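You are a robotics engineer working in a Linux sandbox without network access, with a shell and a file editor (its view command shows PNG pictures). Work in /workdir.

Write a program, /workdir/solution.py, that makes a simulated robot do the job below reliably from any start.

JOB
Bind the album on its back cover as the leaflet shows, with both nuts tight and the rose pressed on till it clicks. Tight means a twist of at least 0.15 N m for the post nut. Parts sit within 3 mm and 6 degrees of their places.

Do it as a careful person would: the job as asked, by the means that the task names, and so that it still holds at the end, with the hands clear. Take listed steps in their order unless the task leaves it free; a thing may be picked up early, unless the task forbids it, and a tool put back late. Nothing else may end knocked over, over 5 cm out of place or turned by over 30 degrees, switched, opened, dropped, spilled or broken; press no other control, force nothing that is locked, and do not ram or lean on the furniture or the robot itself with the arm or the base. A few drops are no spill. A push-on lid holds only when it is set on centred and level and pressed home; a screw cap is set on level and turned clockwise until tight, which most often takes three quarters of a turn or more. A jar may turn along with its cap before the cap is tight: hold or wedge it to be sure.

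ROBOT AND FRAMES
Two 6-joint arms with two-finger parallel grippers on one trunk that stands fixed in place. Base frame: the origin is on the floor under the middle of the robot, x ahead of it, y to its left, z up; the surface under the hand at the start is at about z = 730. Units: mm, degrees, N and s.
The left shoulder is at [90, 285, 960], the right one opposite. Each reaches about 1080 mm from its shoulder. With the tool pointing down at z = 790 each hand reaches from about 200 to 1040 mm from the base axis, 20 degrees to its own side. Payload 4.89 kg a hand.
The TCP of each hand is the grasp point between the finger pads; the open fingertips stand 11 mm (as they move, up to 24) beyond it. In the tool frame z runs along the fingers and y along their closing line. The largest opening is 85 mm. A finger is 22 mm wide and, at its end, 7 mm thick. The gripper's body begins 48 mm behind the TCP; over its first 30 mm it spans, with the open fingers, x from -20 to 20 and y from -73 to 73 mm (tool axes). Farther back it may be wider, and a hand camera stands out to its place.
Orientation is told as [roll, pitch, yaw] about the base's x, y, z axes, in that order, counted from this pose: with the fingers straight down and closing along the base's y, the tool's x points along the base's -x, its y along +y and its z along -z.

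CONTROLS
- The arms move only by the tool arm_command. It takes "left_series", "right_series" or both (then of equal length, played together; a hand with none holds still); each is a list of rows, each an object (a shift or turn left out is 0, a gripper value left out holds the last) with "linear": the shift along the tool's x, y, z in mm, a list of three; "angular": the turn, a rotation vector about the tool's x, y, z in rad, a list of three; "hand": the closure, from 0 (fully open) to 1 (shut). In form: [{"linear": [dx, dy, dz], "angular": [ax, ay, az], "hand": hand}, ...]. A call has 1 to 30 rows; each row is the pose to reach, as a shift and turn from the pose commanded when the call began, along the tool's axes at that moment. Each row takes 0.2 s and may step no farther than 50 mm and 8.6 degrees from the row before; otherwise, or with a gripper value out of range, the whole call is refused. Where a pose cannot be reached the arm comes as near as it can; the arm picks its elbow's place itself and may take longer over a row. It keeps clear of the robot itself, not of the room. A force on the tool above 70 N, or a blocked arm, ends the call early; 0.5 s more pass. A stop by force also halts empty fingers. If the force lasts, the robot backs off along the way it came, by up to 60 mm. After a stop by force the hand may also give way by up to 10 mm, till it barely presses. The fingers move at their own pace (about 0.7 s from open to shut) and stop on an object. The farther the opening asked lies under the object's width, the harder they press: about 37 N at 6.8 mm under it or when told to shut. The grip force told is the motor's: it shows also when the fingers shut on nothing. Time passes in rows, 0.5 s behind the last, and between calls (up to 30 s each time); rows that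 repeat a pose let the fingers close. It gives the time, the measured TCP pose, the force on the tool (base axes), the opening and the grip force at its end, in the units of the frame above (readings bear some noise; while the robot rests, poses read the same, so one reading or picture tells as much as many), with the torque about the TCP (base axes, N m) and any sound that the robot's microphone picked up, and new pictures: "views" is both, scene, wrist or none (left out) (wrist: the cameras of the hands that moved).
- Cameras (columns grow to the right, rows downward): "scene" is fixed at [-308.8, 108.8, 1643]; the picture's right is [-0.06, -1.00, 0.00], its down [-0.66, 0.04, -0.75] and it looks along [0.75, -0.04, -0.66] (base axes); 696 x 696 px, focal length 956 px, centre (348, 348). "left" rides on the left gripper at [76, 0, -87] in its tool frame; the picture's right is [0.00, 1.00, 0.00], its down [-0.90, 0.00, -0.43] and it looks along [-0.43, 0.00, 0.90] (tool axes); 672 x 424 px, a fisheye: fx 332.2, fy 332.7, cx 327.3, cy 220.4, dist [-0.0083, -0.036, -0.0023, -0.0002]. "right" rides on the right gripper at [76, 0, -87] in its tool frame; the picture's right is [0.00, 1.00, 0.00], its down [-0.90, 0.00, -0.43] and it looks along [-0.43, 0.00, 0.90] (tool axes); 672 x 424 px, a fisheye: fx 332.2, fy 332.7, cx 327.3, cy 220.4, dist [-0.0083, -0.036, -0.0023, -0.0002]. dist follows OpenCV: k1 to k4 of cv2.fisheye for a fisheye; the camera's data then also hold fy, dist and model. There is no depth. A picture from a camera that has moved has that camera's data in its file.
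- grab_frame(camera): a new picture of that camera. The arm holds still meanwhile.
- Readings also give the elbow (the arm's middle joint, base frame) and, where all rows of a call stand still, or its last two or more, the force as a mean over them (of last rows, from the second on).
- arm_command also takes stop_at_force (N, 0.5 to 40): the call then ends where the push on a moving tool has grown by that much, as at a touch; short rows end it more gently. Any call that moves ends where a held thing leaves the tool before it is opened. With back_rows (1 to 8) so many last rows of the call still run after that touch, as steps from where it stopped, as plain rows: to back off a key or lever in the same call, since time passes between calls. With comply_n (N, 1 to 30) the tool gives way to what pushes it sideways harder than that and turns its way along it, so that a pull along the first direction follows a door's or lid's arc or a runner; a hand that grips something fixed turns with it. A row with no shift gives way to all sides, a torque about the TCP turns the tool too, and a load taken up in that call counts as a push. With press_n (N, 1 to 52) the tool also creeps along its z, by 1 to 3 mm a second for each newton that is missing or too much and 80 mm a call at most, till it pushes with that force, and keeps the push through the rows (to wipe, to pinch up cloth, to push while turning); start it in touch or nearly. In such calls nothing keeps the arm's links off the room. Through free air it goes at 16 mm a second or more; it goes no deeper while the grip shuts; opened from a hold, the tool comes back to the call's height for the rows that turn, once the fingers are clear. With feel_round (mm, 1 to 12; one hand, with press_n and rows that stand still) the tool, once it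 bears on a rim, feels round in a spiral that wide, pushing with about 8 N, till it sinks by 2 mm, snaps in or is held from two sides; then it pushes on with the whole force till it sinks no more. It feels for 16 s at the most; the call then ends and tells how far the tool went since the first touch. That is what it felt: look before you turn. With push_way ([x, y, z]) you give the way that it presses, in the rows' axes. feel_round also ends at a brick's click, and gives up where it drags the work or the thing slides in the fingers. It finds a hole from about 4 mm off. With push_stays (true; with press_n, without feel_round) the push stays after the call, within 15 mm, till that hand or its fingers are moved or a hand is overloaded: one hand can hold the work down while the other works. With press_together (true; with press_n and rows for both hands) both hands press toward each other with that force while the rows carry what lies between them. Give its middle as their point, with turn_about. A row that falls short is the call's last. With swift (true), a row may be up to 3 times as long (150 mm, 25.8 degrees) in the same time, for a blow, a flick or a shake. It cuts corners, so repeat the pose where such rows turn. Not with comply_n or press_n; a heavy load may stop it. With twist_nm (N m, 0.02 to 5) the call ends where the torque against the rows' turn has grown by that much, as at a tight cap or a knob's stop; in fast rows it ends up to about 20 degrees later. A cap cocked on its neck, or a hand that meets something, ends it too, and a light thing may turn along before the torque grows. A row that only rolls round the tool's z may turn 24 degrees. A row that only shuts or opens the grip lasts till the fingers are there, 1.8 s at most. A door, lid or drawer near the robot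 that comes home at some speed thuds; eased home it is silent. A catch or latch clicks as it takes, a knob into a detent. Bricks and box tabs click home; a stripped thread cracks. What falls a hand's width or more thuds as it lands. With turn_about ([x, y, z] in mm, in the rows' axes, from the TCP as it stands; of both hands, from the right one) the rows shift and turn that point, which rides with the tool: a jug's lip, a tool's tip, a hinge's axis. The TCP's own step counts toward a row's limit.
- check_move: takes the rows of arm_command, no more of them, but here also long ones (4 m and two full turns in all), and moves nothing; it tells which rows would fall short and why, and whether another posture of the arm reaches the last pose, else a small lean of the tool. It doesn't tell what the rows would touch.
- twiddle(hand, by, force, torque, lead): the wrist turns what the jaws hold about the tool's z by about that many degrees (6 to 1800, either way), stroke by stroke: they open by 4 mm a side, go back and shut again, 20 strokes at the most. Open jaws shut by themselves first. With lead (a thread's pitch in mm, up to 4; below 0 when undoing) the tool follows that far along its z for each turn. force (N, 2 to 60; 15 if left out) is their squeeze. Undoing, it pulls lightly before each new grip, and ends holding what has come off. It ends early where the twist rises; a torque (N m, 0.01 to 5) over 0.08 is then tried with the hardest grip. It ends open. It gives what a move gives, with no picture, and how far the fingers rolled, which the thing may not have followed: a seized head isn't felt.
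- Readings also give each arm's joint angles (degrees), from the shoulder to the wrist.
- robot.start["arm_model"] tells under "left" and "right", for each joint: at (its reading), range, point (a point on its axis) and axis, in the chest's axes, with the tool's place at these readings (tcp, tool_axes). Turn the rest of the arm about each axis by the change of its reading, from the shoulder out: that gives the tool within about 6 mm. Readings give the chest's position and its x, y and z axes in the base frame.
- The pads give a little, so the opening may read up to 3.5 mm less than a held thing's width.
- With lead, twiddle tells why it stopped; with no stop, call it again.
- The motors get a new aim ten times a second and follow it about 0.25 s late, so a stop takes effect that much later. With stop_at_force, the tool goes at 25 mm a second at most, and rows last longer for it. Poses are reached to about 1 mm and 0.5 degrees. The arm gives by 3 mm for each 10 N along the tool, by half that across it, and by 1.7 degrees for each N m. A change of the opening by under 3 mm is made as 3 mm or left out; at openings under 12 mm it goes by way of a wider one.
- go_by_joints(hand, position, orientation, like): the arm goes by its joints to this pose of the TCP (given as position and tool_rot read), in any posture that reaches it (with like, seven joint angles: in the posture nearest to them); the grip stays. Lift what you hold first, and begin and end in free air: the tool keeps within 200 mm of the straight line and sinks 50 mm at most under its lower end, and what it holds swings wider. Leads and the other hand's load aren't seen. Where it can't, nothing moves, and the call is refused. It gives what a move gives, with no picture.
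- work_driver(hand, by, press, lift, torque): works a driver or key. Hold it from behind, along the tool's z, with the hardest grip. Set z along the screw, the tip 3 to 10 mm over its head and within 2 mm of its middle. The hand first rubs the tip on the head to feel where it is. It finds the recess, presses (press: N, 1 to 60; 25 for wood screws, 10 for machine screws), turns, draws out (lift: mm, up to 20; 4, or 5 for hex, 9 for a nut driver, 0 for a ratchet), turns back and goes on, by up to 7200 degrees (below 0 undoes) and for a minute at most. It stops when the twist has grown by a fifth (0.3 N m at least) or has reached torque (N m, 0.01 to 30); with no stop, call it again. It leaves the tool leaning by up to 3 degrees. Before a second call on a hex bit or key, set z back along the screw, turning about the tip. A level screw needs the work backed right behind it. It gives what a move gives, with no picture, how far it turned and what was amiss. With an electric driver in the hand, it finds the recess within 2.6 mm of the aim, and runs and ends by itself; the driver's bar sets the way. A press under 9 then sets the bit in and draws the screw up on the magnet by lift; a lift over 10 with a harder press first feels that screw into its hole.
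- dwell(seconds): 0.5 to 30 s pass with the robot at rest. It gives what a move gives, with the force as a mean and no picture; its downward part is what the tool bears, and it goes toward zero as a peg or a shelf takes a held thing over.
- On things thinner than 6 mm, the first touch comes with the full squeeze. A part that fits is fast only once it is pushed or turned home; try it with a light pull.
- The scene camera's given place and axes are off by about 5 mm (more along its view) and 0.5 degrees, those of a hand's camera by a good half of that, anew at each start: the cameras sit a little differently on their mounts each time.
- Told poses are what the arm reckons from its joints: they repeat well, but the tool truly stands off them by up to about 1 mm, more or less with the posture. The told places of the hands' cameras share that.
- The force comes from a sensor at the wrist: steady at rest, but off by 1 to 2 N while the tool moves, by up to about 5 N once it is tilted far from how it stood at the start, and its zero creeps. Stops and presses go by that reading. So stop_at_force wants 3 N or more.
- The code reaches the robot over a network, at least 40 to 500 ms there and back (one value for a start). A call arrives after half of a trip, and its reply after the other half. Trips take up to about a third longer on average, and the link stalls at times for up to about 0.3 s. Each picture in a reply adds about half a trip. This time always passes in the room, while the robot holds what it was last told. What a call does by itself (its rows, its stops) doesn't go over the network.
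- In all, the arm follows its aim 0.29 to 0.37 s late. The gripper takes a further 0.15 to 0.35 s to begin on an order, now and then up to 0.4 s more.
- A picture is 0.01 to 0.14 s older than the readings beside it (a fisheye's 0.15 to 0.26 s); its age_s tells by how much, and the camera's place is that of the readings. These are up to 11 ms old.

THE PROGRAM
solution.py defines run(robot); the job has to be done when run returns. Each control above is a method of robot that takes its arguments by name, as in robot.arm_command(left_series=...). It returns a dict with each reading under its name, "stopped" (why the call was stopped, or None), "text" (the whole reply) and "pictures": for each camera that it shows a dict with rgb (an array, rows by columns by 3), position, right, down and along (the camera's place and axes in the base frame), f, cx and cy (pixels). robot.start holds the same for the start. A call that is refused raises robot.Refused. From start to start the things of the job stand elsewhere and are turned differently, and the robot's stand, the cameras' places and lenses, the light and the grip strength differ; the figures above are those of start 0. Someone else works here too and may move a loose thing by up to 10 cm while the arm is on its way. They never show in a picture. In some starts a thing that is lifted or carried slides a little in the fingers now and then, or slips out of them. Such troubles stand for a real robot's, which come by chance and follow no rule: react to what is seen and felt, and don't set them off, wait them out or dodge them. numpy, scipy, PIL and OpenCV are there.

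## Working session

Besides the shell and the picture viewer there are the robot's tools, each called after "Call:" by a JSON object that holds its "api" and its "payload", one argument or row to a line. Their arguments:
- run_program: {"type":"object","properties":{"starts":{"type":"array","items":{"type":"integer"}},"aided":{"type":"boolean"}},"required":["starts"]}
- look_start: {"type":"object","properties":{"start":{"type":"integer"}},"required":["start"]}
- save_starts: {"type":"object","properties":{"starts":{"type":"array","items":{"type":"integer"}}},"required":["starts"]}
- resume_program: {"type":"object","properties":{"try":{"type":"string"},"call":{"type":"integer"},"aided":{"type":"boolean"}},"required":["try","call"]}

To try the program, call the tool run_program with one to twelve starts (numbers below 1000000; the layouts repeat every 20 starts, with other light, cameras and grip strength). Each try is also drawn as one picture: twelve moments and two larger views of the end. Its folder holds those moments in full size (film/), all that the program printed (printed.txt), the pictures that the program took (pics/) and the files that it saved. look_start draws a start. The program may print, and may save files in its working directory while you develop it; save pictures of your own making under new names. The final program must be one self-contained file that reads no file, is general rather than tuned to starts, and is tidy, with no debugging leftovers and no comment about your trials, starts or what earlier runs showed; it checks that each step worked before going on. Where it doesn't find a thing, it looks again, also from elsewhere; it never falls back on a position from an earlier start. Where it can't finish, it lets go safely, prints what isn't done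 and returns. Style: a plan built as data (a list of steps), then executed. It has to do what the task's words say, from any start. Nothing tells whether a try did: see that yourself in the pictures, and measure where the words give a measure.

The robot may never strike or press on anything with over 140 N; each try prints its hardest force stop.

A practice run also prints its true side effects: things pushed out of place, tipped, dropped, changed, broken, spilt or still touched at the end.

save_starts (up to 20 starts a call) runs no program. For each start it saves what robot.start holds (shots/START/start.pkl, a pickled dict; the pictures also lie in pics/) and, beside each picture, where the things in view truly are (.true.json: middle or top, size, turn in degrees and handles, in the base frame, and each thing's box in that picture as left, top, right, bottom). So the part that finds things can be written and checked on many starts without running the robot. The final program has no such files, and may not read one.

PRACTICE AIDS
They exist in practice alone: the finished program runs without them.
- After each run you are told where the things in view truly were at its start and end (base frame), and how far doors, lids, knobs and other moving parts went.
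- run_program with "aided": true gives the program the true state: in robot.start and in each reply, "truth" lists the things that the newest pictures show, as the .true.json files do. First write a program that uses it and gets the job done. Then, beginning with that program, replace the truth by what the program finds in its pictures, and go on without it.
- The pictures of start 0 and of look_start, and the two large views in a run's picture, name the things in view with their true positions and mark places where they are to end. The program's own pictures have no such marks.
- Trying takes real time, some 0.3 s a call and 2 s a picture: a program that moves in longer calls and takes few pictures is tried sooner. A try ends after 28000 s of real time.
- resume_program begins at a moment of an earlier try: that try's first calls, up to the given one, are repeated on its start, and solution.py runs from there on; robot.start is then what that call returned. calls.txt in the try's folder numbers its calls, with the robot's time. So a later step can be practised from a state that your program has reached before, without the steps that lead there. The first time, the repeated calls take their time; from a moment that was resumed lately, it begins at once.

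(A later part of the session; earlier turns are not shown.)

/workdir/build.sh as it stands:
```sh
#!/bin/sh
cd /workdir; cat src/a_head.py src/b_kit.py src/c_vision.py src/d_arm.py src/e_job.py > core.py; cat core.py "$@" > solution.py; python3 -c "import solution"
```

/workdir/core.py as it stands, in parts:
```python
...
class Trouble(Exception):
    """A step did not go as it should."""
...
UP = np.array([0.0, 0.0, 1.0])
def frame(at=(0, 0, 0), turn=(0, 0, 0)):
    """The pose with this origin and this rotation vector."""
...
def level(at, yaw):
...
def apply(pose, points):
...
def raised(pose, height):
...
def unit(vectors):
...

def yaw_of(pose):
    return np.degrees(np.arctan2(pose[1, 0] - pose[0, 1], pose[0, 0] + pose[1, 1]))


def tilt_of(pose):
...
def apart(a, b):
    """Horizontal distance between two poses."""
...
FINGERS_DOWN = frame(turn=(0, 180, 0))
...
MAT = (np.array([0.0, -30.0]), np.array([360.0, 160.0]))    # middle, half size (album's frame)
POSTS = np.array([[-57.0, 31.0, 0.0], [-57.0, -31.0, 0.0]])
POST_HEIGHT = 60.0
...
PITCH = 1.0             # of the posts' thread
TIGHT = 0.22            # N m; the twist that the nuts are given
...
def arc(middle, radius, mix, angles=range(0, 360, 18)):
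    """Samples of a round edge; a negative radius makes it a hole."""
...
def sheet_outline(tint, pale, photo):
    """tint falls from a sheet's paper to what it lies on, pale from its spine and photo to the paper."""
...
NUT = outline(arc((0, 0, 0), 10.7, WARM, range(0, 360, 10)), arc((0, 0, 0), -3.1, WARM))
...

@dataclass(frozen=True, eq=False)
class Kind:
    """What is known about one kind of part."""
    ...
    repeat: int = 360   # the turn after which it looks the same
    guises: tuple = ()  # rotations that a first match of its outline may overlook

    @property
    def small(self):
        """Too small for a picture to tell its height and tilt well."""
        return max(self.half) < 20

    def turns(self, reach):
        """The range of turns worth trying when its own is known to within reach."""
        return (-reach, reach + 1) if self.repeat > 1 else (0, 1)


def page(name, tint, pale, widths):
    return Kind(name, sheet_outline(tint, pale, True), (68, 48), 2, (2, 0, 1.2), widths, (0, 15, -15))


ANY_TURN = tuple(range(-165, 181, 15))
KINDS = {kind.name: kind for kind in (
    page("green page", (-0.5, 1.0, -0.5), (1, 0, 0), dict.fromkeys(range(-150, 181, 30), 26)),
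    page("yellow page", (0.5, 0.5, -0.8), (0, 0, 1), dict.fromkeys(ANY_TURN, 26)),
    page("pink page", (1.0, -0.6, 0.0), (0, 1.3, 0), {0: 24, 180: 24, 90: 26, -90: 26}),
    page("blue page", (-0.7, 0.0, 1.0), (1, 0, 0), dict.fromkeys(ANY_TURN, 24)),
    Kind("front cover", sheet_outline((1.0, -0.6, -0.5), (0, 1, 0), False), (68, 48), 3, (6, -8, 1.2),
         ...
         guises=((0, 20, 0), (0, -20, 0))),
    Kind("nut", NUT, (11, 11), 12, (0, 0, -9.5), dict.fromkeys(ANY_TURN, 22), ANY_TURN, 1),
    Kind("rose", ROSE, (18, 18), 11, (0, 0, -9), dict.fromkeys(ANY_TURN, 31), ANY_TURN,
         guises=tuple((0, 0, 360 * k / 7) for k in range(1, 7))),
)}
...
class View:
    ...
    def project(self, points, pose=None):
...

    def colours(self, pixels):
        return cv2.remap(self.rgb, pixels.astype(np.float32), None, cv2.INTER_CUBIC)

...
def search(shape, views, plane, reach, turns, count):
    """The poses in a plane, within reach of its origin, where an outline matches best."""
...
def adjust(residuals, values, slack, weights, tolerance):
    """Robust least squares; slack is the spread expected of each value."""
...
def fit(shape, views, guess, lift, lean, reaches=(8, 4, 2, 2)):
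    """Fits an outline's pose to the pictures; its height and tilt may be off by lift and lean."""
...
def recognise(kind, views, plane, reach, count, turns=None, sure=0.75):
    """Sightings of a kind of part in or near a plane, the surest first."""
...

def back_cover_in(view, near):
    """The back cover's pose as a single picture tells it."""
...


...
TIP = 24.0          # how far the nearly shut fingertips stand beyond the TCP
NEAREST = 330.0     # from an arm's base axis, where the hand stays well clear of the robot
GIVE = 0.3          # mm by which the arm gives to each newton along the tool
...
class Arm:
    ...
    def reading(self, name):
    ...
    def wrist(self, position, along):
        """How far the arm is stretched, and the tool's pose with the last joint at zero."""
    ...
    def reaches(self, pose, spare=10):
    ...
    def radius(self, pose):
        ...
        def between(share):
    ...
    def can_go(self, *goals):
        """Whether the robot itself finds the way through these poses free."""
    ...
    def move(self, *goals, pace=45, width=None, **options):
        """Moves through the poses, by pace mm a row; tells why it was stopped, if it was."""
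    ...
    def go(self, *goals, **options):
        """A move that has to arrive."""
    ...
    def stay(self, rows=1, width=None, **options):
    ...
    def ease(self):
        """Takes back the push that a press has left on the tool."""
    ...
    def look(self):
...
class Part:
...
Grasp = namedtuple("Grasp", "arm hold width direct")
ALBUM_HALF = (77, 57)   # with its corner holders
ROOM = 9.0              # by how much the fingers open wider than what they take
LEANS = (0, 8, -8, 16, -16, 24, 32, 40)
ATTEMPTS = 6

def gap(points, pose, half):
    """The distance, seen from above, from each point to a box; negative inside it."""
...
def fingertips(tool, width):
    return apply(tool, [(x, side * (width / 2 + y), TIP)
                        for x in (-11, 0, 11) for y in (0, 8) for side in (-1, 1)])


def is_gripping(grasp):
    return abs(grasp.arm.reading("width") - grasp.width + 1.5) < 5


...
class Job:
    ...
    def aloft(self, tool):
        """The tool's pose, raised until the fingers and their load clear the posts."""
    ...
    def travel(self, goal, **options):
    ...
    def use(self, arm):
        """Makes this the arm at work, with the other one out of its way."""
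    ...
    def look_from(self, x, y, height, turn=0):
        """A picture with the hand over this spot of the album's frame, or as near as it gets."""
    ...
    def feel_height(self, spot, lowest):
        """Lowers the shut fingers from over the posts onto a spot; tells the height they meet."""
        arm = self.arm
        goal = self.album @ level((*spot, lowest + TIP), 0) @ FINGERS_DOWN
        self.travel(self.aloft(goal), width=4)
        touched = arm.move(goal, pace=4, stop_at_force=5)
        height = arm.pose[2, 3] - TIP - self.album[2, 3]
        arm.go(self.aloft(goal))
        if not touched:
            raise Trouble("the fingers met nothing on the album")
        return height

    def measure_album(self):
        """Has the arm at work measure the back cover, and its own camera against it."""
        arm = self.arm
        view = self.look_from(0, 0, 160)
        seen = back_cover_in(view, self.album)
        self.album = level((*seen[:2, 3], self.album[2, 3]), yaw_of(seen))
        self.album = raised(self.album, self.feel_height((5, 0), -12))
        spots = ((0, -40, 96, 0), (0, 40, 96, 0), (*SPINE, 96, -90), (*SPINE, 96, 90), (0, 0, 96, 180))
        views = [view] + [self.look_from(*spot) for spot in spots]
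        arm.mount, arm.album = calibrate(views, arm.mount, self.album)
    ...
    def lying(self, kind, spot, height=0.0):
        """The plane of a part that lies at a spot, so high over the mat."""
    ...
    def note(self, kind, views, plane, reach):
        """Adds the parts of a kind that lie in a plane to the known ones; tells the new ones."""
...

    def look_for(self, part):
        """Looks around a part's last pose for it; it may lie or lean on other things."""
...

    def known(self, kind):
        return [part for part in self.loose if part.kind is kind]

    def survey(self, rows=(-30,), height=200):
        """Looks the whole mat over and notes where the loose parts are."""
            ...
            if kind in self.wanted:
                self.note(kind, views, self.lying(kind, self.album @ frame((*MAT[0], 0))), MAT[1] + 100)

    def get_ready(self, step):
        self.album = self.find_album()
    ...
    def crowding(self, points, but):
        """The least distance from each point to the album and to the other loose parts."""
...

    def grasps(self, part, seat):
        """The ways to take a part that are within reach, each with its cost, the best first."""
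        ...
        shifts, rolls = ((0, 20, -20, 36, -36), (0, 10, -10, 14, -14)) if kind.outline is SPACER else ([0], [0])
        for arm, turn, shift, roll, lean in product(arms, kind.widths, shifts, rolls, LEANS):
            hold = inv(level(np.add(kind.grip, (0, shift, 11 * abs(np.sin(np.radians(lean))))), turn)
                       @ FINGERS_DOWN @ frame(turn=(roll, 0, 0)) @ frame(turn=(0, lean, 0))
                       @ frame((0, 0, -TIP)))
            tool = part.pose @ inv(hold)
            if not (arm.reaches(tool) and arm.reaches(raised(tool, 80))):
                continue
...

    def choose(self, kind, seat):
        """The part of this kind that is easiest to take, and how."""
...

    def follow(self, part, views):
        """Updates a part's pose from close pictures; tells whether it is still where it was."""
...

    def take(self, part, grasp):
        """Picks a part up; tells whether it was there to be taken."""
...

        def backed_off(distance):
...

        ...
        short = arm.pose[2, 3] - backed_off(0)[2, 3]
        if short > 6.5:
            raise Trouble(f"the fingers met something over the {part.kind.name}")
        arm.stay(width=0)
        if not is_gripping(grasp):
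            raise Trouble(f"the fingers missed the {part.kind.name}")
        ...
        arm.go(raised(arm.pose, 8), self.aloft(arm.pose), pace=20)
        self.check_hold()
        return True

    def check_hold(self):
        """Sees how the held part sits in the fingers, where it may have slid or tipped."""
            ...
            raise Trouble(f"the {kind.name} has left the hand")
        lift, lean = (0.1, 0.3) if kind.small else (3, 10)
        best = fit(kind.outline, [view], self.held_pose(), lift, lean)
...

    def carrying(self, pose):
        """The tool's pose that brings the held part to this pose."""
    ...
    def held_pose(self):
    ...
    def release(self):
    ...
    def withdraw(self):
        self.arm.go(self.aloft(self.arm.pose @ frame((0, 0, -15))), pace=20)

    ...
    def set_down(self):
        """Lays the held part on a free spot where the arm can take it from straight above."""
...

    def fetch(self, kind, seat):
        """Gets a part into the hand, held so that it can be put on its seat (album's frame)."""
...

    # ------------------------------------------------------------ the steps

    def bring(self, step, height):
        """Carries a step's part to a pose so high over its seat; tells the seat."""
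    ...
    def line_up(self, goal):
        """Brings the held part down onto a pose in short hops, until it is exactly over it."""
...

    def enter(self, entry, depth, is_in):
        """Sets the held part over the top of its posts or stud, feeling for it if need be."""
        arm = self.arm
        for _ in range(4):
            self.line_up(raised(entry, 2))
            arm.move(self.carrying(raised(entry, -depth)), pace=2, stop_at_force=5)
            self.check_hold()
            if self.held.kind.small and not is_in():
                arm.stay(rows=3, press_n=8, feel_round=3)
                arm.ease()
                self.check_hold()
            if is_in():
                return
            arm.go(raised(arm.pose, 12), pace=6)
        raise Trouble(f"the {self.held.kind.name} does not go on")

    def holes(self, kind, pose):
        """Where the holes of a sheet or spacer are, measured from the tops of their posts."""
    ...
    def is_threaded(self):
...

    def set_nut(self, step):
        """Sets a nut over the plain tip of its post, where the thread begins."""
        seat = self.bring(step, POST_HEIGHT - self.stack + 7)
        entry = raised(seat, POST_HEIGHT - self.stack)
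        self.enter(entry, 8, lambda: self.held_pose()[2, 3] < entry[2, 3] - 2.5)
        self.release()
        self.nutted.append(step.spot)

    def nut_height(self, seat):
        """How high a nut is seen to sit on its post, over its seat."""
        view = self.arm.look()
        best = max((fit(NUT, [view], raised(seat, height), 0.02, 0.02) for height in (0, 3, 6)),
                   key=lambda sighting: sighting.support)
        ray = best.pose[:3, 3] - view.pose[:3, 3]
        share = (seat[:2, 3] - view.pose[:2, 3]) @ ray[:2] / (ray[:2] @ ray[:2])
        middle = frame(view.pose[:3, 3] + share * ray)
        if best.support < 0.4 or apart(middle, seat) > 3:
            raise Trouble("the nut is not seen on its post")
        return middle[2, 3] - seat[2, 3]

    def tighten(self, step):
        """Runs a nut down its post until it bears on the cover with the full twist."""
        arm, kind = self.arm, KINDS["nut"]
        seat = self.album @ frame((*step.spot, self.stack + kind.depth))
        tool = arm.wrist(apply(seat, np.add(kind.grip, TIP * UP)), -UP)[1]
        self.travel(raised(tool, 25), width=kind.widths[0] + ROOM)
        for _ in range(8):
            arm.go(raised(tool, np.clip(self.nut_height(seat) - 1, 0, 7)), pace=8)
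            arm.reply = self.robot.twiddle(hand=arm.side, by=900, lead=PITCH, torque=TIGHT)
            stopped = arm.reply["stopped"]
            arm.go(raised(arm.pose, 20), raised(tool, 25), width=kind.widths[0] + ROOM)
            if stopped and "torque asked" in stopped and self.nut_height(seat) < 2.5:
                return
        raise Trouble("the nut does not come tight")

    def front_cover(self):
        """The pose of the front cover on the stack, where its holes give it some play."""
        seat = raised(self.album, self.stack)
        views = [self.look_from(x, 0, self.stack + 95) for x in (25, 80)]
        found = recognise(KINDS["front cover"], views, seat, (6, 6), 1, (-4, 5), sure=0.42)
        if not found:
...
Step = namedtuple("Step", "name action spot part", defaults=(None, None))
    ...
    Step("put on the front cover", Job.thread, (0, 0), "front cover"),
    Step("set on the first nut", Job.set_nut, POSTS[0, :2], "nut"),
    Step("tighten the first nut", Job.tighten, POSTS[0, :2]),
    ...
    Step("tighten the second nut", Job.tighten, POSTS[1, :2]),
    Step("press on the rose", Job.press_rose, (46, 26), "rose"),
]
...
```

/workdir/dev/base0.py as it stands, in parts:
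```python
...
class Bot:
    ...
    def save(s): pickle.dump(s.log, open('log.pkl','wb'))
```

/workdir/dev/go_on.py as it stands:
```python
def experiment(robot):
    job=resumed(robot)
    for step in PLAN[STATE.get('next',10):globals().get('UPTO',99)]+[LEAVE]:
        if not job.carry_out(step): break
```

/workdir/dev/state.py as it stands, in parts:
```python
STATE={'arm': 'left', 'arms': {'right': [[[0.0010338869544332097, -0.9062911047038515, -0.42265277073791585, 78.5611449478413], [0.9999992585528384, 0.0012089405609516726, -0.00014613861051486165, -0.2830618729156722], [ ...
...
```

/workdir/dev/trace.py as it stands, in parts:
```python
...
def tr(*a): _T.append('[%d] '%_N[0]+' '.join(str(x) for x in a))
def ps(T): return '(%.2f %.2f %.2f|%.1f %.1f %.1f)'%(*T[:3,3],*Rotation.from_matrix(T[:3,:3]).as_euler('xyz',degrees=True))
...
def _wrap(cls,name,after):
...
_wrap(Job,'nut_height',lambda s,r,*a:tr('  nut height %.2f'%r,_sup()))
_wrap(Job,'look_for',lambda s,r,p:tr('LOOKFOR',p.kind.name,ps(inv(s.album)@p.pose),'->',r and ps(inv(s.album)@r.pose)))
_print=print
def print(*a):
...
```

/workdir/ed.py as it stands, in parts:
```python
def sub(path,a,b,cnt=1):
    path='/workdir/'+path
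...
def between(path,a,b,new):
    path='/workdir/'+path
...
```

```bash
cd /workdir && cat > /tmp/e.py <<'E'
from ed import *
# ---- kit
sub(B,'''@dataclass(frozen=True, eq=False)
class Kind:''','''def turned_body(*rings):
    """Points on the rims of a round body, each rim given by its radius and height."""
    return np.array([point for radius, z in rings
                     for point, _, _ in arc((0, 0, z), radius, None, range(0, 360, 15))])


@dataclass(frozen=True, eq=False)
class Kind:''')
between(B,"    guises: tuple = ()","    def turns(",'''    guises: tuple = ()  # rotations that a first match of its outline may overlook
    waist: float = 0    # how far along y from the grip its handle is widest
    body: object = None     # the round shape of a small part, which may roll over

    @property
    def small(self):
        """Too small for a picture to tell its height and tilt well."""
        return self.body is not None

''')
sub(B,'''def page(name, tint, pale, widths):
    return Kind(name, sheet_outline(tint, pale, True), (68, 48), 2, (2, 0, 1.2), widths, (0, 15, -15))''',
'''def page(name, tint, pale, widths, waist=0):
    return Kind(name, sheet_outline(tint, pale, True), (68, 48), 2, (2, 0, 1.2), widths, (0, 15, -15),
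                waist=waist)''')
sub(B,"{0: 24, 180: 24, 90: 26, -90: 26}),","{0: 24, 180: 24, 90: 26, -90: 26}, 4.5),")
sub(B,"dict.fromkeys(ANY_TURN, 22), ANY_TURN, 1),","dict.fromkeys(ANY_TURN, 22), ANY_TURN, 1,\n         body=turned_body((11, 0), (11, -9), (6, -12))),")
sub(B,"for k in range(1, 7))),","for k in range(1, 7)),\n         body=turned_body((7, 8), (17.5, 1), (7, -11))),")
# ---- vision
sub(C,'''    def colours(self''','''    def spot(self, pixel, height):
        """Roughly where a hand camera's ray through a pixel comes down to this height."""
        x, y = np.degrees((pixel - (self.picture["cx"], self.picture["cy"])) / self.picture["f"])
        ray = (self.pose @ frame(turn=(-y, x, 0)))[:3, 2]
        return self.pose[:3, 3] + ray * (height - self.pose[2, 3]) / min(ray[2], -0.01)

    def colours(self''')
sub(C,'''def back_cover_in(''','''Blob = namedtuple("Blob", "rim spot size")


def blobs(view, height):
    """The small things below a hand camera that are more yellow than what they lie on."""
    _, green, blue = np.moveaxis(cv2.GaussianBlur(view.rgb, (0, 0), 0.7), 2, 0)
    yellow = (100 + 200 * (green - blue) / (green + blue + 20)).clip(0, 200).astype(np.uint8)
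    mask = (yellow > cv2.medianBlur(yellow, 121) + 20) * view.clear
    mask = cv2.morphologyEx(mask, cv2.MORPH_CLOSE, np.ones((3, 3)))
    found = []
    for rim in cv2.findContours(mask, cv2.RETR_LIST, cv2.CHAIN_APPROX_SIMPLE)[0]:
        middle, sides, _ = cv2.minAreaRect(rim)
        spot = view.spot(np.array(middle), height)
        ray = view.pose[:3, 3] - spot
        short, long = np.sort(sides) * norm(ray) / view.picture["f"]
        if unit(ray)[2] > 0.65 and short > 7 and 17 < long < 48 and cv2.contourArea(rim, True) < 0:
            found.append(Blob(rim[:, 0], spot, long))
    return found


def fit_body(kind, views, spot):
    """The pose in which a round body near a spot has the silhouettes seen, or None."""
    ways = np.array([way[:2] for _, way, _ in arc((0, 0, 0), 1, None)]).T
    seen = [(view, (blob.rim @ ways).max(0)) for view in views for blob in blobs(view, spot[2])
            if norm(blob.spot - spot) < 14]
    if len(seen) < 3:
        return None

    def attempt(way, tilt):
        guess = level(spot, way) @ frame(turn=(0, tilt, 0))

        def residuals(v):
            points = apply(guess @ frame(v[:3], (*v[3:5], 0)), kind.body)
            return np.concatenate([(view.project(points) @ ways).max(0) + v[5] - extent
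                                   for view, extent in seen])

        values = np.zeros(6)
        for tolerance in (20, 3):
            values = adjust(residuals, values, np.array([9, 9, 9, 3, 3, 0.05]), 1, tolerance)
        return np.quantile(abs(residuals(values)), 0.75), guess @ frame(values[:3], (*values[3:5], 0))

    starts = [(0, 0), (0, 180), *product(range(0, 360, 60), (45, 90, 135))]
    error, pose = min((attempt(*start) for start in starts), key=lambda result: result[0])
    return pose if error < 0.13 * kind.half[0] else None


def back_cover_in(''')
# ---- job
between(J,"        for arm, turn, shift, roll, lean in product(arms","            tool = part.pose @ inv(hold)\n",'''        for arm, turn, shift, roll, lean in product(arms, kind.widths, shifts, rolls, LEANS):
            spot = np.add(kind.grip, (0, shift + kind.waist * abs(sine(turn)), 0))
            low_corner = frame((12.5 * sine(lean), 0, -FINGER * abs(sine(lean))), (0, lean, 0))
            hold = inv(level(spot, turn) @ FINGERS_DOWN @ frame(turn=(roll, 0, 0)) @ low_corner
                       @ frame((0, 0, -TIP)))
''')
sub(A,"def yaw_of(","def sine(angle):\n    return np.sin(np.radians(angle))\n\n\ndef yaw_of(")
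sub(D,"NEAREST = ","FINGER = 11.0       # half of a finger's width\nNEAREST = ")
sub(J,"for x in (-11, 0, 11) for","for x in (-FINGER, 0, FINGER) for")
sub(J,'''            if not (arm.reaches(tool) and arm.reaches(raised(tool, 80))):''','''            if not (arm.reaches(tool) and arm.reaches(raised(tool, 80)) and self.clears_album(tool)):''')
sub(J,'''    def grasps(self''','''    def clears_album(self, tool):
        """Whether the gripper's body and its camera keep off the album."""
        points = apply(tool, HAND)
        low = points[points[:, 2] < self.album[2, 3] + POST_HEIGHT + 3]
        return not len(low) or gap(low, self.album, ALBUM_HALF).min() > 5

    def can_approach(self, tool):
        arm = self.arm
        return arm.can_go(self.aloft(arm.pose), self.aloft(backed_off(tool, 70)), backed_off(tool, -3))

    def grasps(self''')
sub(J,"LEANS = (0, 8, -8, 16, -16, 24, 32, 40)\n","LEANS = (0, 8, -8, 16, -16, 24, 32, 40, 48)\nHAND = np.array([*product((-40, 100), (-40, 40), (-70,)), *product((-50, 50), (-60, 60), (-120, -200))])\n")
sub(J,"def is_gripping(","def backed_off(tool, distance):\n    return tool @ frame((0, 0, -distance))\n\n\ndef is_gripping(")
between(J,"    def choose(self","    def follow(",'''    def find(self, kind):
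        """Makes sure that a loose part of this kind is known and lies the right way up."""
        views = []
        if self.lost:
            lost, self.lost = self.lost, None
            views = self.look_around(lost.pose)
            self.spot(lost, views)
        for rows, height in ((), 0), ((-30,), 200), ((-150, 70), 150):
            if rows and not self.known(kind):
                views = self.survey(rows, height)
            if kind.small and not self.known(kind):
                self.recover(kind, views)
        if not self.known(kind):
            raise Trouble(f"no loose {kind.name} is to be seen")

    def choose(self, kind, seat):
        """The part of this kind that is easiest to take, and how."""
        options = [(cost, part, grasp) for part in self.known(kind)
                   for cost, grasp in self.grasps(part, seat)]
        for _, part, grasp in sorted(options, key=lambda option: option[0])[:80]:
            self.use(grasp.arm)
            if self.can_approach(part.pose @ inv(grasp.hold)):
                return part, grasp
        raise Trouble(f"the {kind.name} is out of reach")

''')
between(J,"    def look_for(self","    def known(",'''    def look_around(self, pose):
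        x, y, _ = (inv(self.album) @ pose)[:3, 3]
        return [self.look_from(x + along, np.clip(y, -200, 100), 170) for along in (110, -40)]

    def spot(self, part, views):
        """Finds a part again near its last pose; it may lie or lean on other things."""
        kind = part.kind
        planes = [self.lying(kind, part.pose, height) for height in (0, 11, self.stack + 3, POST_HEIGHT + 3)]
        if not kind.small:
            planes += [self.lying(kind, part.pose, height) @ level((0, 0, 0), way) @ frame(turn=(0, tilt, 0))
                       for height, tilt in ((15, 20), (40, 20), (35, 45)) for way in range(0, 360, 45)]
        for plane in planes:
            for found in self.note(kind, views, plane, (130, 130)):
                return found
        return None

    def look_for(self, part):
        return self.spot(part, self.look_around(part.pose))

''')
sub(J,"MAT[1] + 100)\n","MAT[1] + 100)\n        return views\n")
between(J,"        arm = self.arm\n\n        def backed_off","        if short > 6.5",'''        arm = self.arm

        def tool(distance=0):
            return backed_off(part.pose @ inv(grasp.hold), distance)

        vantage = self.aloft(tool(70))
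        if part.kind.small:
            vantage = min((vantage @ frame((0, side, 0)) for side in (-60, 60)),
                          key=lambda pose: abs(arm.radius(pose) - 600) + 1000 * (not arm.reaches(pose)))
        self.travel(self.aloft(vantage), width=max(grasp.width + ROOM, 60))
        far = arm.look()
        if not self.follow(part, [far]):
            return False
        arm.go(self.aloft(tool(70)), tool(25), pace=20, width=grasp.width + ROOM)
        if not self.follow(part, [far, arm.look()]):
            return False
        arm.move(tool(), pace=5, stop_at_force=6)
        short = arm.pose[2, 3] - tool()[2, 3]
''')
between(J,"        lift, lean = (0.1, 0.3) if","    def carrying(",'''        lean = 0.3 if kind.small else 10
        best = fit(kind.outline, [view], self.held_pose(), 3, lean)
        for tip in (0, 10, -10, 20, -20):
            if best.support > (0.6 if tip else 0.85):
                break
            plane = view.tool @ frame((0, 0, 20), (0, tip, 0)) @ frame((0, 0, -20)) @ self.grasp.hold
            for guess in search(kind.outline, [view], plane, (14, 14), kind.turns(20), 2):
                other = fit(kind.outline, [view], guess, 3, lean)
                best = other if other.support > best.support + (0.25 if tip else 0.05) else best
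        if best.support < 0.35:
            raise Trouble(f"the {kind.name} is not seen in the hand")
        risen = best.pose[2, 3] - self.held_pose()[2, 3]
        if kind.small and abs(risen) < 1.8:
            best = fit(kind.outline, [view], raised(best.pose, -risen), 0.05, lean, (3, 2, 2))
        self.grasp = self.grasp._replace(hold=inv(view.tool) @ best.pose)

''')
between(J,"    def fetch(self","    # ------------------------------------------------------------ the steps",'''    def examine(self, kind, spot):
        """The pose of a small part near a spot, seen from all sides, or None."""
        x, y, _ = apply(inv(self.album), spot)
        views = [self.look_from(x - back * sine(turn + 90), y - back * sine(turn), 96, turn)
                 for turn, back in ((0, -70), (0, 25), (90, 25), (180, 25), (270, 25))]
        pose = fit_body(kind, views, spot)
        if pose is None or 30 < tilt_of(pose) < 150:
            return pose
        for upright in recognise(kind, views[1:], self.lying(kind, pose), (8, 8), 2, sure=0.85):
            return upright.pose
        return pose if tilt_of(pose) > 90 else pose @ frame((0, 0, 2 * kind.belt), (0, 180, 0))

    def take_by_the_belt(self, kind, pose):
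        """Takes an overturned part across its rim, with its top toward the camera's side."""
        arm, top, middle = self.arm, pose[:3, 2], apply(pose, kind.belt * UP)
        flat = tilt_of(pose) > 150
        turns = ANY_TURN if flat else [np.degrees(np.arctan2(-top[1], -top[0]))]
        bite = frame((7, 0, TIP - 2) if flat else (-3, 0, TIP - 3.5))
        for lean, turn in product((-30, -20, -10, 0, 10), turns):
            tool = level(middle, turn) @ FINGERS_DOWN @ frame(turn=(0, lean, 0)) @ inv(bite)
            room = self.crowding(fingertips(tool, kind.widths[0] + ROOM), None).min()
            if room > -8 and arm.reaches(tool) and self.clears_album(tool) and self.can_approach(tool):
                self.travel(self.aloft(backed_off(tool, 70)), width=kind.widths[0] + ROOM + 3)
                arm.go(backed_off(tool, 25), pace=20)
                arm.move(tool, pace=4, stop_at_force=6)
                return self.lift(Part(kind, pose), kind.widths[0], False)
        raise Trouble(f"the overturned {kind.name} is out of reach")

    def tip_upward(self):
        """Lays the held part down from a hand that leans far over, a quarter turn more upright."""
        arm, kind = self.arm, self.held.kind
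        lean = min(58, tilt_of(FINGERS_DOWN @ self.grasp.hold))
        bite = frame(apply(self.grasp.hold, kind.belt * UP))
        for x, y, turn in product((-200, 200), (-30, -90, 30), (0, 30, -30, 60, -60)):
            middle = apply(self.album, (x, y, 3))
            tool = arm.wrist(middle, -UP)[1]
            outward = unit(np.append(middle[:2] - arm.base[:2], 0))
            tool = (level(middle, turn + np.degrees(np.arctan2(-outward[1], -outward[0]))) @ FINGERS_DOWN
                    @ frame(turn=(0, lean, 0)) @ inv(bite))
            if (self.crowding(fingertips(tool, 40), None).min() > 25 and self.clears_album(tool)
                    and arm.can_go(self.aloft(arm.pose), raised(tool, 120), tool)):
                arm.go(self.aloft(arm.pose), raised(tool, 120), raised(tool, 20), pace=25)
                arm.move(tool, pace=2, stop_at_force=5)
                self.release()
                arm.go(raised(backed_off(arm.pose, 20), 10), raised(tool, 120), pace=15)
                return middle
        raise Trouble(f"there is no room to turn the {kind.name} over")

    def recover(self, kind, views):
        """Finds a small part that has rolled over and stands it up again."""
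        tried = []
        for blob in (blob for view in views for blob in blobs(view, self.album[2, 3] + 5)):
            spot, near = blob.spot, self.album @ frame((*MAT[0], 0))
            if (abs(blob.size / kind.half[0] - 2.1) > 0.5 or gap(spot, near, MAT[1]) > 70
                    or self.crowding(spot, None) < -4 or any(norm(spot - old) < 12 for old in tried)):
                continue
            tried.append(spot)
            for _ in range(ATTEMPTS):
                pose = self.examine(kind, spot)
                if pose is None:
                    break
                if tilt_of(pose) < 30:
                    return self.loose.append(Part(kind, pose))
                self.take_by_the_belt(kind, pose)
                spot = self.tip_upward()

    def fetch(self, kind, seat):
        """Gets a part into the hand, held so that it can be put on its seat (album's frame)."""
        for _ in range(5):
            self.find(kind)
            if self.take(*self.choose(kind, self.album @ seat)):
                if self.grasp.direct and tilt_of(FINGERS_DOWN @ self.grasp.hold) < 6:
                    return
                self.set_down()
        raise Trouble(f"the {kind.name} could not be taken")

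''')
sub(J,"            tool = arm.wrist(middle, -UP)[1]\n","")
between(J,"        arm.stay(width=0)\n","    def check_hold",'''        self.lift(part, grasp.width, grasp.direct and short < 3)
        self.check_hold()
        return True

    def lift(self, part, width, direct):
        """Shuts the fingers on a part and raises it over the posts."""
        arm = self.arm
        arm.stay(width=0)
        self.grasp = Grasp(arm, inv(arm.pose) @ part.pose, width, direct)
        if not is_gripping(self.grasp):
            raise Trouble(f"the fingers missed the {part.kind.name}")
        self.held, self.loose = part, [other for other in self.loose if other is not part]
        arm.go(raised(arm.pose, 8), self.aloft(arm.pose), pace=20)

''')
sub(B,"    body: object = None ","    belt: float = 0     # the height at which a small part is widest\n    body: object = None ")
sub(B,"body=turned_body((11, 0)","belt=-4.5, body=turned_body((11, 0)")
sub(B,"body=turned_body((7, 8)","belt=-1, body=turned_body((7, 8)")
between(J,"    def enter(self","    def holes(",'''    def enter(self, entry, depth, is_in):
        """Sets the held part over the top of its posts or stud, trying round about if need be."""
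        arm = self.arm
        for aside, way in (0, 0), (0, 0), *product((0.8, 1.7), range(0, 360, 60)):
            aim = frame((aside * sine(way), aside * sine(way + 90), 0)) @ entry
            self.line_up(raised(aim, 2))
            arm.move(self.carrying(raised(aim, -depth)), pace=2, stop_at_force=5)
            if self.held.kind.small:
                arm.stay(rows=6, press_n=8, comply_n=2)
                arm.ease()
            self.check_hold()
            if is_in():
                return
            arm.go(self.carrying(raised(aim, 6)), pace=4)
        raise Trouble(f"the {self.held.kind.name} does not go on")

''')
sub(J,'''            self.check_hold()
            left = self.held_pose()[2, 3] - seat[2, 3]
            if left < 1.5 and self.is_threaded():''','''            felt = self.held_pose()[2, 3] - seat[2, 3]
            self.check_hold()
            left = self.held_pose()[2, 3] - seat[2, 3]
            if left < (4.5 if felt < 1.5 else 1.5) and self.is_threaded():''')
between(J,"    def set_nut(self","    def front_cover(",'''    def set_nut(self, step):
        """Sets a nut over the plain tip of its post, where the thread begins."""
        seat = self.bring(step, POST_HEIGHT - self.stack + 7)
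        entry = raised(seat, POST_HEIGHT - self.stack)
        self.enter(entry, 8, lambda: self.held_pose()[2, 3] < entry[2, 3] - 2.7)
        self.release()
        self.nutted.append(step.spot)

    def nut_height(self, step, seat):
        """How high a nut sits on its post, over its seat: seen if it can be, or else felt."""
        view = self.arm.look()
        best = max((fit(NUT, [view], raised(seat, height), 0.02, 0.02) for height in (0, 3, 6)),
                   key=lambda sighting: sighting.support)
        ray = best.pose[:3, 3] - view.pose[:3, 3]
        share = (seat[:2, 3] - view.pose[:2, 3]) @ ray[:2] / (ray[:2] @ ray[:2])
        middle = frame(view.pose[:3, 3] + share * ray)
        if best.support > 0.6 and apart(middle, seat) < 3:
            return middle[2, 3] - seat[2, 3]
        height = self.feel_height(np.add(step.spot, (17, 0)), self.stack - 5) - self.stack
        if height < 8:
            self.nutted.remove(step.spot)
            self.lost = Part(KINDS["nut"], seat)
            raise Trouble("the nut is not on its post")
        self.travel(view.tool, width=KINDS["nut"].widths[0] + ROOM)
        return height - KINDS["nut"].depth

    def screw_on(self, step):
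        """Sets a nut on its post and runs it down until it bears on the cover with the full twist."""
        if step.spot not in self.nutted:
            self.set_nut(step)
        arm, kind = self.arm, KINDS[step.part]
        seat = self.album @ frame((*step.spot, self.stack + kind.depth))
        tool = arm.wrist(apply(seat, np.add(kind.grip, TIP * UP)), -UP)[1]
        self.travel(raised(tool, 25), width=kind.widths[0] + ROOM)
        for _ in range(8):
            arm.go(raised(tool, np.clip(self.nut_height(step, seat) - 1, 0, 7)), pace=8)
            arm.reply = self.robot.twiddle(hand=arm.side, by=900, lead=PITCH, torque=TIGHT)
            stopped = arm.reply["stopped"]
            arm.go(raised(arm.pose, 20), raised(tool, 25), width=kind.widths[0] + ROOM)
            if stopped and "torque asked" in stopped and self.nut_height(step, seat) < 2.5:
                return
        raise Trouble("the nut does not come tight")

''')
between(J,'    Step("set on the first nut"','    Step("press on','''    Step("screw on the first nut", Job.screw_on, tuple(POSTS[0, :2]), "nut"),
    Step("screw on the second nut", Job.screw_on, tuple(POSTS[1, :2]), "nut"),
''')
sub(J,"        self.arm.go(self.aloft(self.arm.pose @ frame((0, 0, -15))), pace=20)","        self.arm.move(self.aloft(backed_off(self.arm.pose, 15)), pace=20)")
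sub(T,"_wrap(Job,'look_for',lambda s,r,p:","_wrap(Job,'examine',lambda s,r,k,p:tr('EXAMINE',k.name,p,r is not None and (ps(r),tilt_of(r))))\n_wrap(Job,'lift',lambda s,r,*a:tr('  lifted',ps(s.arm.pose),s.arm.reading('width')))\n_wrap(Job,'tip_upward',lambda s,r:tr('  tipped',r))\n_wrap(Job,'spot',lambda s,r,p,v:")
E
./py /tmp/e.py && ./build.sh dev/trace.py && cat > dev/u10.py <<'E'
from lg import *
import core,time
q=np.quantile; Q=[]
def qq(*a): r=q(*a); Q.append(r); return r
core.np.quantile=qq
L=load('017_start57')
for name,E,c in (('nut',L[:6],(558,-22,747)),('rose',L[-6:],(571,86,747))):
    V=[e['view'] for e in E]
    for v in V: print([(b.spot[:2].round().tolist(),round(b.size)) for b in blobs(v,744)])
    for k in('nut','rose'):
        Q.clear(); t=time.time(); p=fit_body(KINDS[k],[V[0]]+V[2:],np.array([c[0]+2,c[1]-2,744.])); print(name,k,p is not None and (ps(p),tilt_of(p),p[:3,2]),np.sort(Q)[:8],time.time()-t)
E
./py dev/u10.py
```

```text
[([783.0, -57.0], 28), ([611.0, -232.0], 42), ([558.0, -22.0], 24), ([480.0, -100.0], 41), ([523.0, -38.0], 24)]
[([502.0, -120.0], 26), ([559.0, -24.0], 23), ([517.0, -36.0], 23), ([399.0, -18.0], 35)]
[([560.0, -25.0], 23), ([517.0, -36.0], 23)]
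[([559.0, -21.0], 24), ([517.0, -36.0], 24), ([345.0, 37.0], 26)]
[([518.0, -35.0], 23), ([557.0, -24.0], 23)]
[([518.0, -36.0], 22), ([557.0, -21.0], 23), ([773.0, -39.0], 35)]
nut nut ('(559.38 -27.67 747.38|157.9 89.2 82.1)', np.float64(90.76895190162406), array([ 0.25, -0.97, -0.01])) [0.77 0.77 0.93 1.   1.22 1.77 1.87 2.18] 0.19844436645507812
nut rose False [6.93 7.02 7.04 7.14 7.22 7.44 7.55 7.64] 0.20164728164672852
[([783.0, -86.0], 37), ([610.0, -220.0], 28), ([558.0, -23.0], 22), ([519.0, -35.0], 24), ([570.0, 86.0], 33)]
[([558.0, -24.0], 22), ([514.0, -30.0], 22), ([571.0, 86.0], 36)]
[([572.0, 85.0], 36)]
[([572.0, 90.0], 35), ([559.0, -22.0], 24), ([518.0, -34.0], 23)]
[([569.0, 85.0], 32)]
[([568.0, 90.0], 27), ([520.0, -34.0], 23), ([557.0, -21.0], 24), ([736.0, 26.0], 25)]
rose nut False [8.16 8.19 8.28 8.35 8.46 8.55 8.74 8.84] 0.21205377578735352
rose rose ('(569.80 86.98 747.99|7.8 -41.3 -2.9)', np.float64(41.92024548676562), array([-0.66, -0.1 ,  0.74])) [1.04 1.06 1.07 1.07 1.09 1.11 1.15 1.36] 0.2112901210784912
```

```bash
cd /workdir && cat > /tmp/e.py <<'E'
from ed import *
sub(C,"return np.quantile(abs(residuals(values)), 0.75), guess","return residuals(values).clip(-5, 5).std(), guess")
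sub(C,"return pose if error < 0.13 * kind.half[0] else None","return pose if error < 2 else None")
sub(J,'''        return pose if tilt_of(pose) > 90 else pose @ frame((0, 0, 2 * kind.belt), (0, 180, 0))
''','''        if kind.outline is NUT and tilt_of(pose) < 90:      # its silhouette hides the collar
            return pose @ frame((0, 0, 2 * kind.belt), (0, 180, 0))
        return pose
''')
E
./py /tmp/e.py; ./build.sh; cat > dev/u10.py <<'E'
from lg import *
import core,inspect
src=inspect.getsource(fit_body).replace("    error, pose =","    print([('%.2f'%e,np.round(p[:3,2],1)) for e,p in sorted((attempt(*s) for s in starts),key=lambda r:r[0])[:7]])\n    error, pose =")
exec(src)
L=load('017_start57')
for name,E,c in (('nut',L[:6],(558,-22,747)),('nut',L[:6],(518,-35,747)),('rose',L[-6:],(571,86,747))):
    V=[e['view'] for e in E]
    for k in('nut','rose'):
        p=fit_body(KINDS[k],[V[0]]+V[2:],np.array([c[0]+2,c[1]-2,744.])); print(name,k,p is not None and (ps(p),tilt_of(p)))
E
./py dev/u10.py | sed 's/array//g'
cat > dev/x3.py <<'E'
STATE['nutted']=[(-57.0,31.0)]; STATE['wanted'].append('nut'); STATE['next']=10
E
./build.sh dev/trace.py dev/state.py dev/x3.py dev/go_on.py
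```

```text
[('0.67', ([ 0.3, -1. , -0. ])), ('0.68', ([ 0.2, -1. , -0. ])), ('0.90', ([ 0.3, -0.9, -0.1])), ('1.01', ([-0.3,  1. ,  0. ])), ('1.04', ([-0.2,  1. , -0. ])), ('1.74', ([-0. , -0.3,  1. ])), ('1.74', ([ 0. ,  0.3, -1. ]))]
nut nut ('(559.59 -27.61 747.40|-173.3 89.4 113.3)', np.float64(90.56035877506545))
[('1.81', ([-0.4,  0.9,  0.1])), ('1.83', ([-0.4,  0.9,  0.2])), ('1.84', ([-0.4,  0.9, -0. ])), ('1.90', ([ 0.4, -0.9,  0.1])), ('1.93', ([ 0.4, -0.9, -0.1])), ('1.99', ([ 0.4, -0.9, -0.2])), ('1.99', ([0.2, 1. , 0.1]))]
nut rose ('(558.34 -21.78 744.98|3.6 86.1 116.4)', np.float64(86.11918087719677))
[('1.38', ([ 0.2,  0.1, -1. ])), ('1.39', ([-0.2,  0.1, -1. ])), ('1.39', ([ 0.2, -0. ,  1. ])), ('1.40', ([0.2, 0.2, 1. ])), ('1.41', ([-0.1,  0.2,  1. ])), ('1.41', ([ 0.2, -0.2,  1. ])), ('1.41', ([-0.2, -0.1,  1. ]))]
nut nut ('(518.38 -35.05 739.60|-175.8 11.1 -121.4)', np.float64(168.1071081647127))
[('2.28', ([-0.3, -0.1,  0.9])), ('2.42', ([ 0.5, -0.1, -0.8])), ('2.45', ([-0.9, -0.1,  0.3])), ('2.46', ([-1. , -0. ,  0.2])), ('2.46', ([ 0.2, -1. ,  0.2])), ('2.46', ([-0.3,  0.9, -0.1])), ('2.46', ([ 0.9,  0.1, -0.3]))]
nut rose False
[('1.98', ([-0.2, -0.4, -0.9])), ('2.08', ([ 0.2, -0.3, -0.9])), ('2.09', ([ 0.4, -0.7, -0.5])), ('2.12', ([-0.1,  0.1, -1. ])), ('2.13', ([ 0. ,  0.1, -1. ])), ('2.13', ([-0.4,  0. ,  0.9])), ('2.16', ([ 0.4, -0. , -0.9]))]
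rose nut ('(571.45 84.69 745.59|178.0 23.3 60.5)', np.float64(156.61777436853066))
[('0.89', ([-0.7, -0.1,  0.7])), ('0.91', ([-0.7, -0.1,  0.7])), ('0.92', ([-0.7, -0.1,  0.7])), ('0.92', ([-0.7, -0.1,  0.7])), ('0.93', ([-0.7, -0.1,  0.7])), ('0.94', ([-0.7, -0.1,  0.7])), ('0.99', ([-0.6, -0.1,  0.8]))]
rose rose ('(569.78 86.97 748.05|-3.5 44.3 -176.5)', np.float64(44.37487060079591))
```

Call:
{"api": "resume_program", "payload": {
  "try": "017_start57",
  "call": 420
}}

```text
start 57: the program ran to its end; ended at 805 s after 6 calls; force stops 0; side effects: none; picture: runs/018_start57/film.png
truly, at the start (base frame, mm): green album page middle [619.0, 233.0, 742.0], turned 107.0 degrees; spine spacer middle [693.0, 85.0, 740.0], turned -41.0 degrees; yellow album page middle [912.0, -297.0, 742.0], turned -49.0 degrees; spine spacer middle [896.0, 3.0, 740.0], turned 71.0 degrees; pink album page middle [990.0, -144.0, 742.0], turned -18.0 degrees; spine spacer middle [594.0, -14.0, 740.0], turned -48.0 degrees; blue album page middle [523.0, 92.0, 742.0], turned -48.0 degrees; spine spacer middle [745.0, -230.0, 740.0], turned 151.0 degrees; front cover middle [672.0, -148.0, 742.0], turned -44.0 degrees; post nut middle [450.0, 2.0, 742.0], turned -180.0 degrees; post nut middle [518.0, -35.0, 742.0], turned 124.0 degrees; cover rose middle [798.0, -353.0, 745.0], turned 18.0 degrees; album project board middle [742.0, -78.0, 735.0], turned -45.0 degrees; back cover middle [764.0, -57.0, 767.0], turned -45.0 degrees; album leaflet middle [952.0, 232.0, 863.0], turned -49.0 degrees
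truly, at the end (base frame, mm): green album page middle [764.0, -55.0, 746.0], turned -45.0 degrees; spine spacer middle [722.0, -16.0, 747.0], turned -45.0 degrees; yellow album page middle [763.0, -56.0, 757.0], turned -45.0 degrees; spine spacer middle [723.0, -17.0, 781.0], turned 135.0 degrees; pink album page middle [763.0, -56.0, 768.0], turned -45.0 degrees; spine spacer middle [722.0, -16.0, 758.0], turned -45.0 degrees; blue album page middle [763.0, -56.0, 779.0], turned -45.0 degrees; spine spacer middle [723.0, -17.0, 769.0], turned 135.0 degrees; front cover middle [763.0, -56.0, 791.0], turned -45.0 degrees; post nut middle [558.0, -22.0, 747.0], turned -165.0 degrees; post nut middle [518.0, -35.0, 742.0], turned 124.0 degrees; cover rose middle [593.0, 62.0, 745.0], turned 47.0 degrees; back cover middle [763.0, -56.0, 767.0], turned -45.0 degrees; album project board middle [742.0, -78.0, 735.0], turned -45.0 degrees; album leaflet middle [952.0, 232.0, 863.0], turned -49.0 degrees
[282] screw on the first nut: the left hand fell short
[283] screw on the first nut: the left hand fell short
[284] screw on the first nut: the left hand fell short
[285] screw on the first nut: the left hand fell short
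[286] screw on the first nut: the left hand fell short
[287] screw on the first nut: the left hand fell short
```

```bash
cd /workdir; cut -c1-300 runs/018_start57/trace.txt | head -5; tail -4 runs/018_start57/calls.txt;  tail -3 runs/017_start57/calls.txt; grep -n "short\|PRINT" runs/017_start57/trace.txt | cut -c1-200 | head; tail -8 runs/017_start57/trace.txt | cut -c1-160; ls runs/018_start57/film | tail -2; ./py -c "
from PIL import Image; import glob
Image.open(sorted(glob.glob('runs/018_start57/film/*'))[-1]).resize((500,500)).save('v/a.png')"
```

```text
[282] PRINT screw on the first nut: the left hand fell short
[283] PRINT screw on the first nut: the left hand fell short
[284] PRINT screw on the first nut: the left hand fell short
[285] PRINT screw on the first nut: the left hand fell short
[286] PRINT screw on the first nut: the left hand fell short
423 801.0 s arm_command
424 802.3 s arm_command
425 803.6 s arm_command
426 804.9 s arm_command
420 794.4 s arm_command
421 797.9 s arm_command
422 799.0 s arm_command
[379]   follow True (595.90 62.20 747.10|-0.0 0.0 60.8) s0.97
[383]   hold (-0.10 0.07 -14.51|0.3 0.0 29.7) s0.87 w 30.4 F [ 0.2 -0.4 -0.5] at (-202.10 -35.10 84.39|0.0 0.1 105.6)
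[393] LOOKFOR rose (-201.02 -35.29 81.41|10.4 17.5 107.7) -> (-204.76 -37.09 5.92|0.1 0.2 106.2)
[394] CHOOSE rose right direct (0.00 -0.00 -15.00|0.0 0.0 30.0)
[396]   follow True (592.14 62.62 747.10|-0.0 -0.0 61.2) s1.00
[398]   follow True (592.15 62.55 747.10|-0.0 -0.0 61.4) s0.99
[402]   hold (-0.25 0.06 -15.01|-0.1 0.3 30.1) s0.89 w 30.4 F [ 0.8 -0.2  0. ] at (-205.11 -37.10 83.89|-0.1 0.0 106.4)
[422] cpu 9.271171677
10_802s.png
11_805s.png
```

View /workdir/v/a.png

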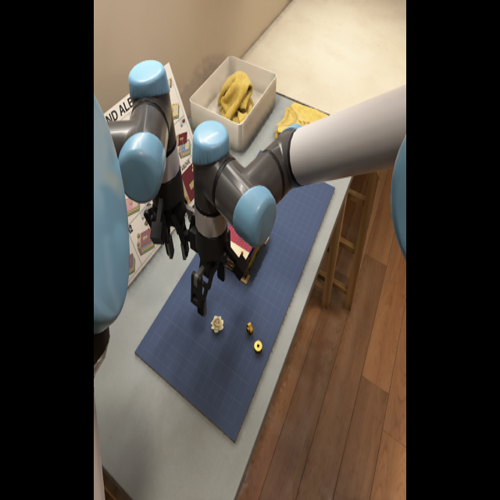

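```bash
cd /workdir && cat > /tmp/e.py <<'E'
from ed import *
sub(C,"return residuals(values).clip(-5, 5).std(), guess @ frame(values[:3], (*values[3:5], 0))","error = np.sqrt(np.mean(residuals(values).clip(-5, 5) ** 2))\n        return error, guess @ frame(values[:3], (*values[3:5], 0))")
E
./py /tmp/e.py; echo "STATE['arm']='right'; STATE['album']=STATE['arms']['right'][1]" >> dev/x3.py; ./build.sh dev/trace.py dev/state.py dev/x3.py dev/go_on.py; ./py dev/u10.py | sed 's/array//g' | cut -c1-60
```

```text
[('0.69', ([ 0.3, -1. , -0. ])), ('0.70', ([ 0.2, -1. , -0. 
nut nut ('(559.59 -27.61 747.40|-173.3 89.4 113.3)', np.floa
[('3.65', ([ 1. , -0.1, -0. ])), ('3.67', ([-1.,  0., -0.]))
nut rose False
[('1.40', ([ 0.2,  0.1, -1. ])), ('1.42', ([-0.2, -0.1,  1. 
nut nut ('(518.38 -35.05 739.60|-175.8 11.1 -121.4)', np.flo
[('3.50', ([-0.3,  0.9, -0.1])), ('3.51', ([-0.5, -0.9,  0.2
nut rose False
[('3.84', ([-0.3,  0.3,  0.9])), ('3.85', ([-0.6,  0. ,  0.8
rose nut False
[('0.96', ([-0.7, -0.1,  0.7])), ('0.96', ([-0.7, -0.1,  0.7
rose rose ('(569.78 86.97 748.05|-3.5 44.3 -176.5)', np.floa
```

Call:
{"api": "resume_program", "payload": {
  "try": "017_start57",
  "call": 420
}}

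```text
start 57: the program ran to its end; ended at 1534 s after 199 calls; force stops 0; side effects: none; picture: runs/019_start57/film.png
truly, at the start (base frame, mm): green album page middle [619.0, 233.0, 742.0], turned 107.0 degrees; spine spacer middle [693.0, 85.0, 740.0], turned -41.0 degrees; yellow album page middle [912.0, -297.0, 742.0], turned -49.0 degrees; spine spacer middle [896.0, 3.0, 740.0], turned 71.0 degrees; pink album page middle [990.0, -144.0, 742.0], turned -18.0 degrees; spine spacer middle [594.0, -14.0, 740.0], turned -48.0 degrees; blue album page middle [523.0, 92.0, 742.0], turned -48.0 degrees; spine spacer middle [745.0, -230.0, 740.0], turned 151.0 degrees; front cover middle [672.0, -148.0, 742.0], turned -44.0 degrees; post nut middle [450.0, 2.0, 742.0], turned -180.0 degrees; post nut middle [518.0, -35.0, 742.0], turned 124.0 degrees; cover rose middle [798.0, -353.0, 745.0], turned 18.0 degrees; album project board middle [742.0, -78.0, 735.0], turned -45.0 degrees; back cover middle [764.0, -57.0, 767.0], turned -45.0 degrees; album leaflet middle [952.0, 232.0, 863.0], turned -49.0 degrees
truly, at the end (base frame, mm): green album page middle [765.0, -56.0, 746.0], turned -45.0 degrees; spine spacer middle [724.0, -17.0, 747.0], turned -45.0 degrees; yellow album page middle [764.0, -57.0, 757.0], turned -45.0 degrees; spine spacer middle [724.0, -17.0, 781.0], turned 135.0 degrees; pink album page middle [765.0, -56.0, 768.0], turned -45.0 degrees; spine spacer middle [724.0, -16.0, 758.0], turned -45.0 degrees; blue album page middle [765.0, -56.0, 780.0], turned -45.0 degrees; spine spacer middle [724.0, -17.0, 770.0], turned 135.0 degrees; front cover middle [765.0, -56.0, 792.0], turned -45.0 degrees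; post nut middle [702.0, -38.0, 795.0], turned -118.0 degrees; post nut middle [746.0, 6.0, 795.0], turned 129.0 degrees; cover rose middle [815.0, -70.0, 798.0], turned -45.0 degrees; door lever middle [609.0, 837.0, 1021.0], turned to -0.0 degrees (shut 0.0, open 40.0)
truly, parts that move: door lever turns from 0 (shut) to 40 (open) degrees: -0 at the start, -0 to -0 on the way, -0 at the end
[286] screw on the first nut: stopped in row 1 (right hand): the held thing left the tool; the commanded pose is now the measured one
[291] screw on the first nut: stopped in row 1 (right hand): the held thing left the tool; the commanded pose is now the measured one
[296] screw on the first nut: stopped in row 1 (right hand): the held thing left the tool; the commanded pose is now the measured one
[301] screw on the first nut: the nut is not on its post
[315] screw on the first nut: stopped in row 10 (right hand): the held thing left the tool; the commanded pose is now the measured one
```

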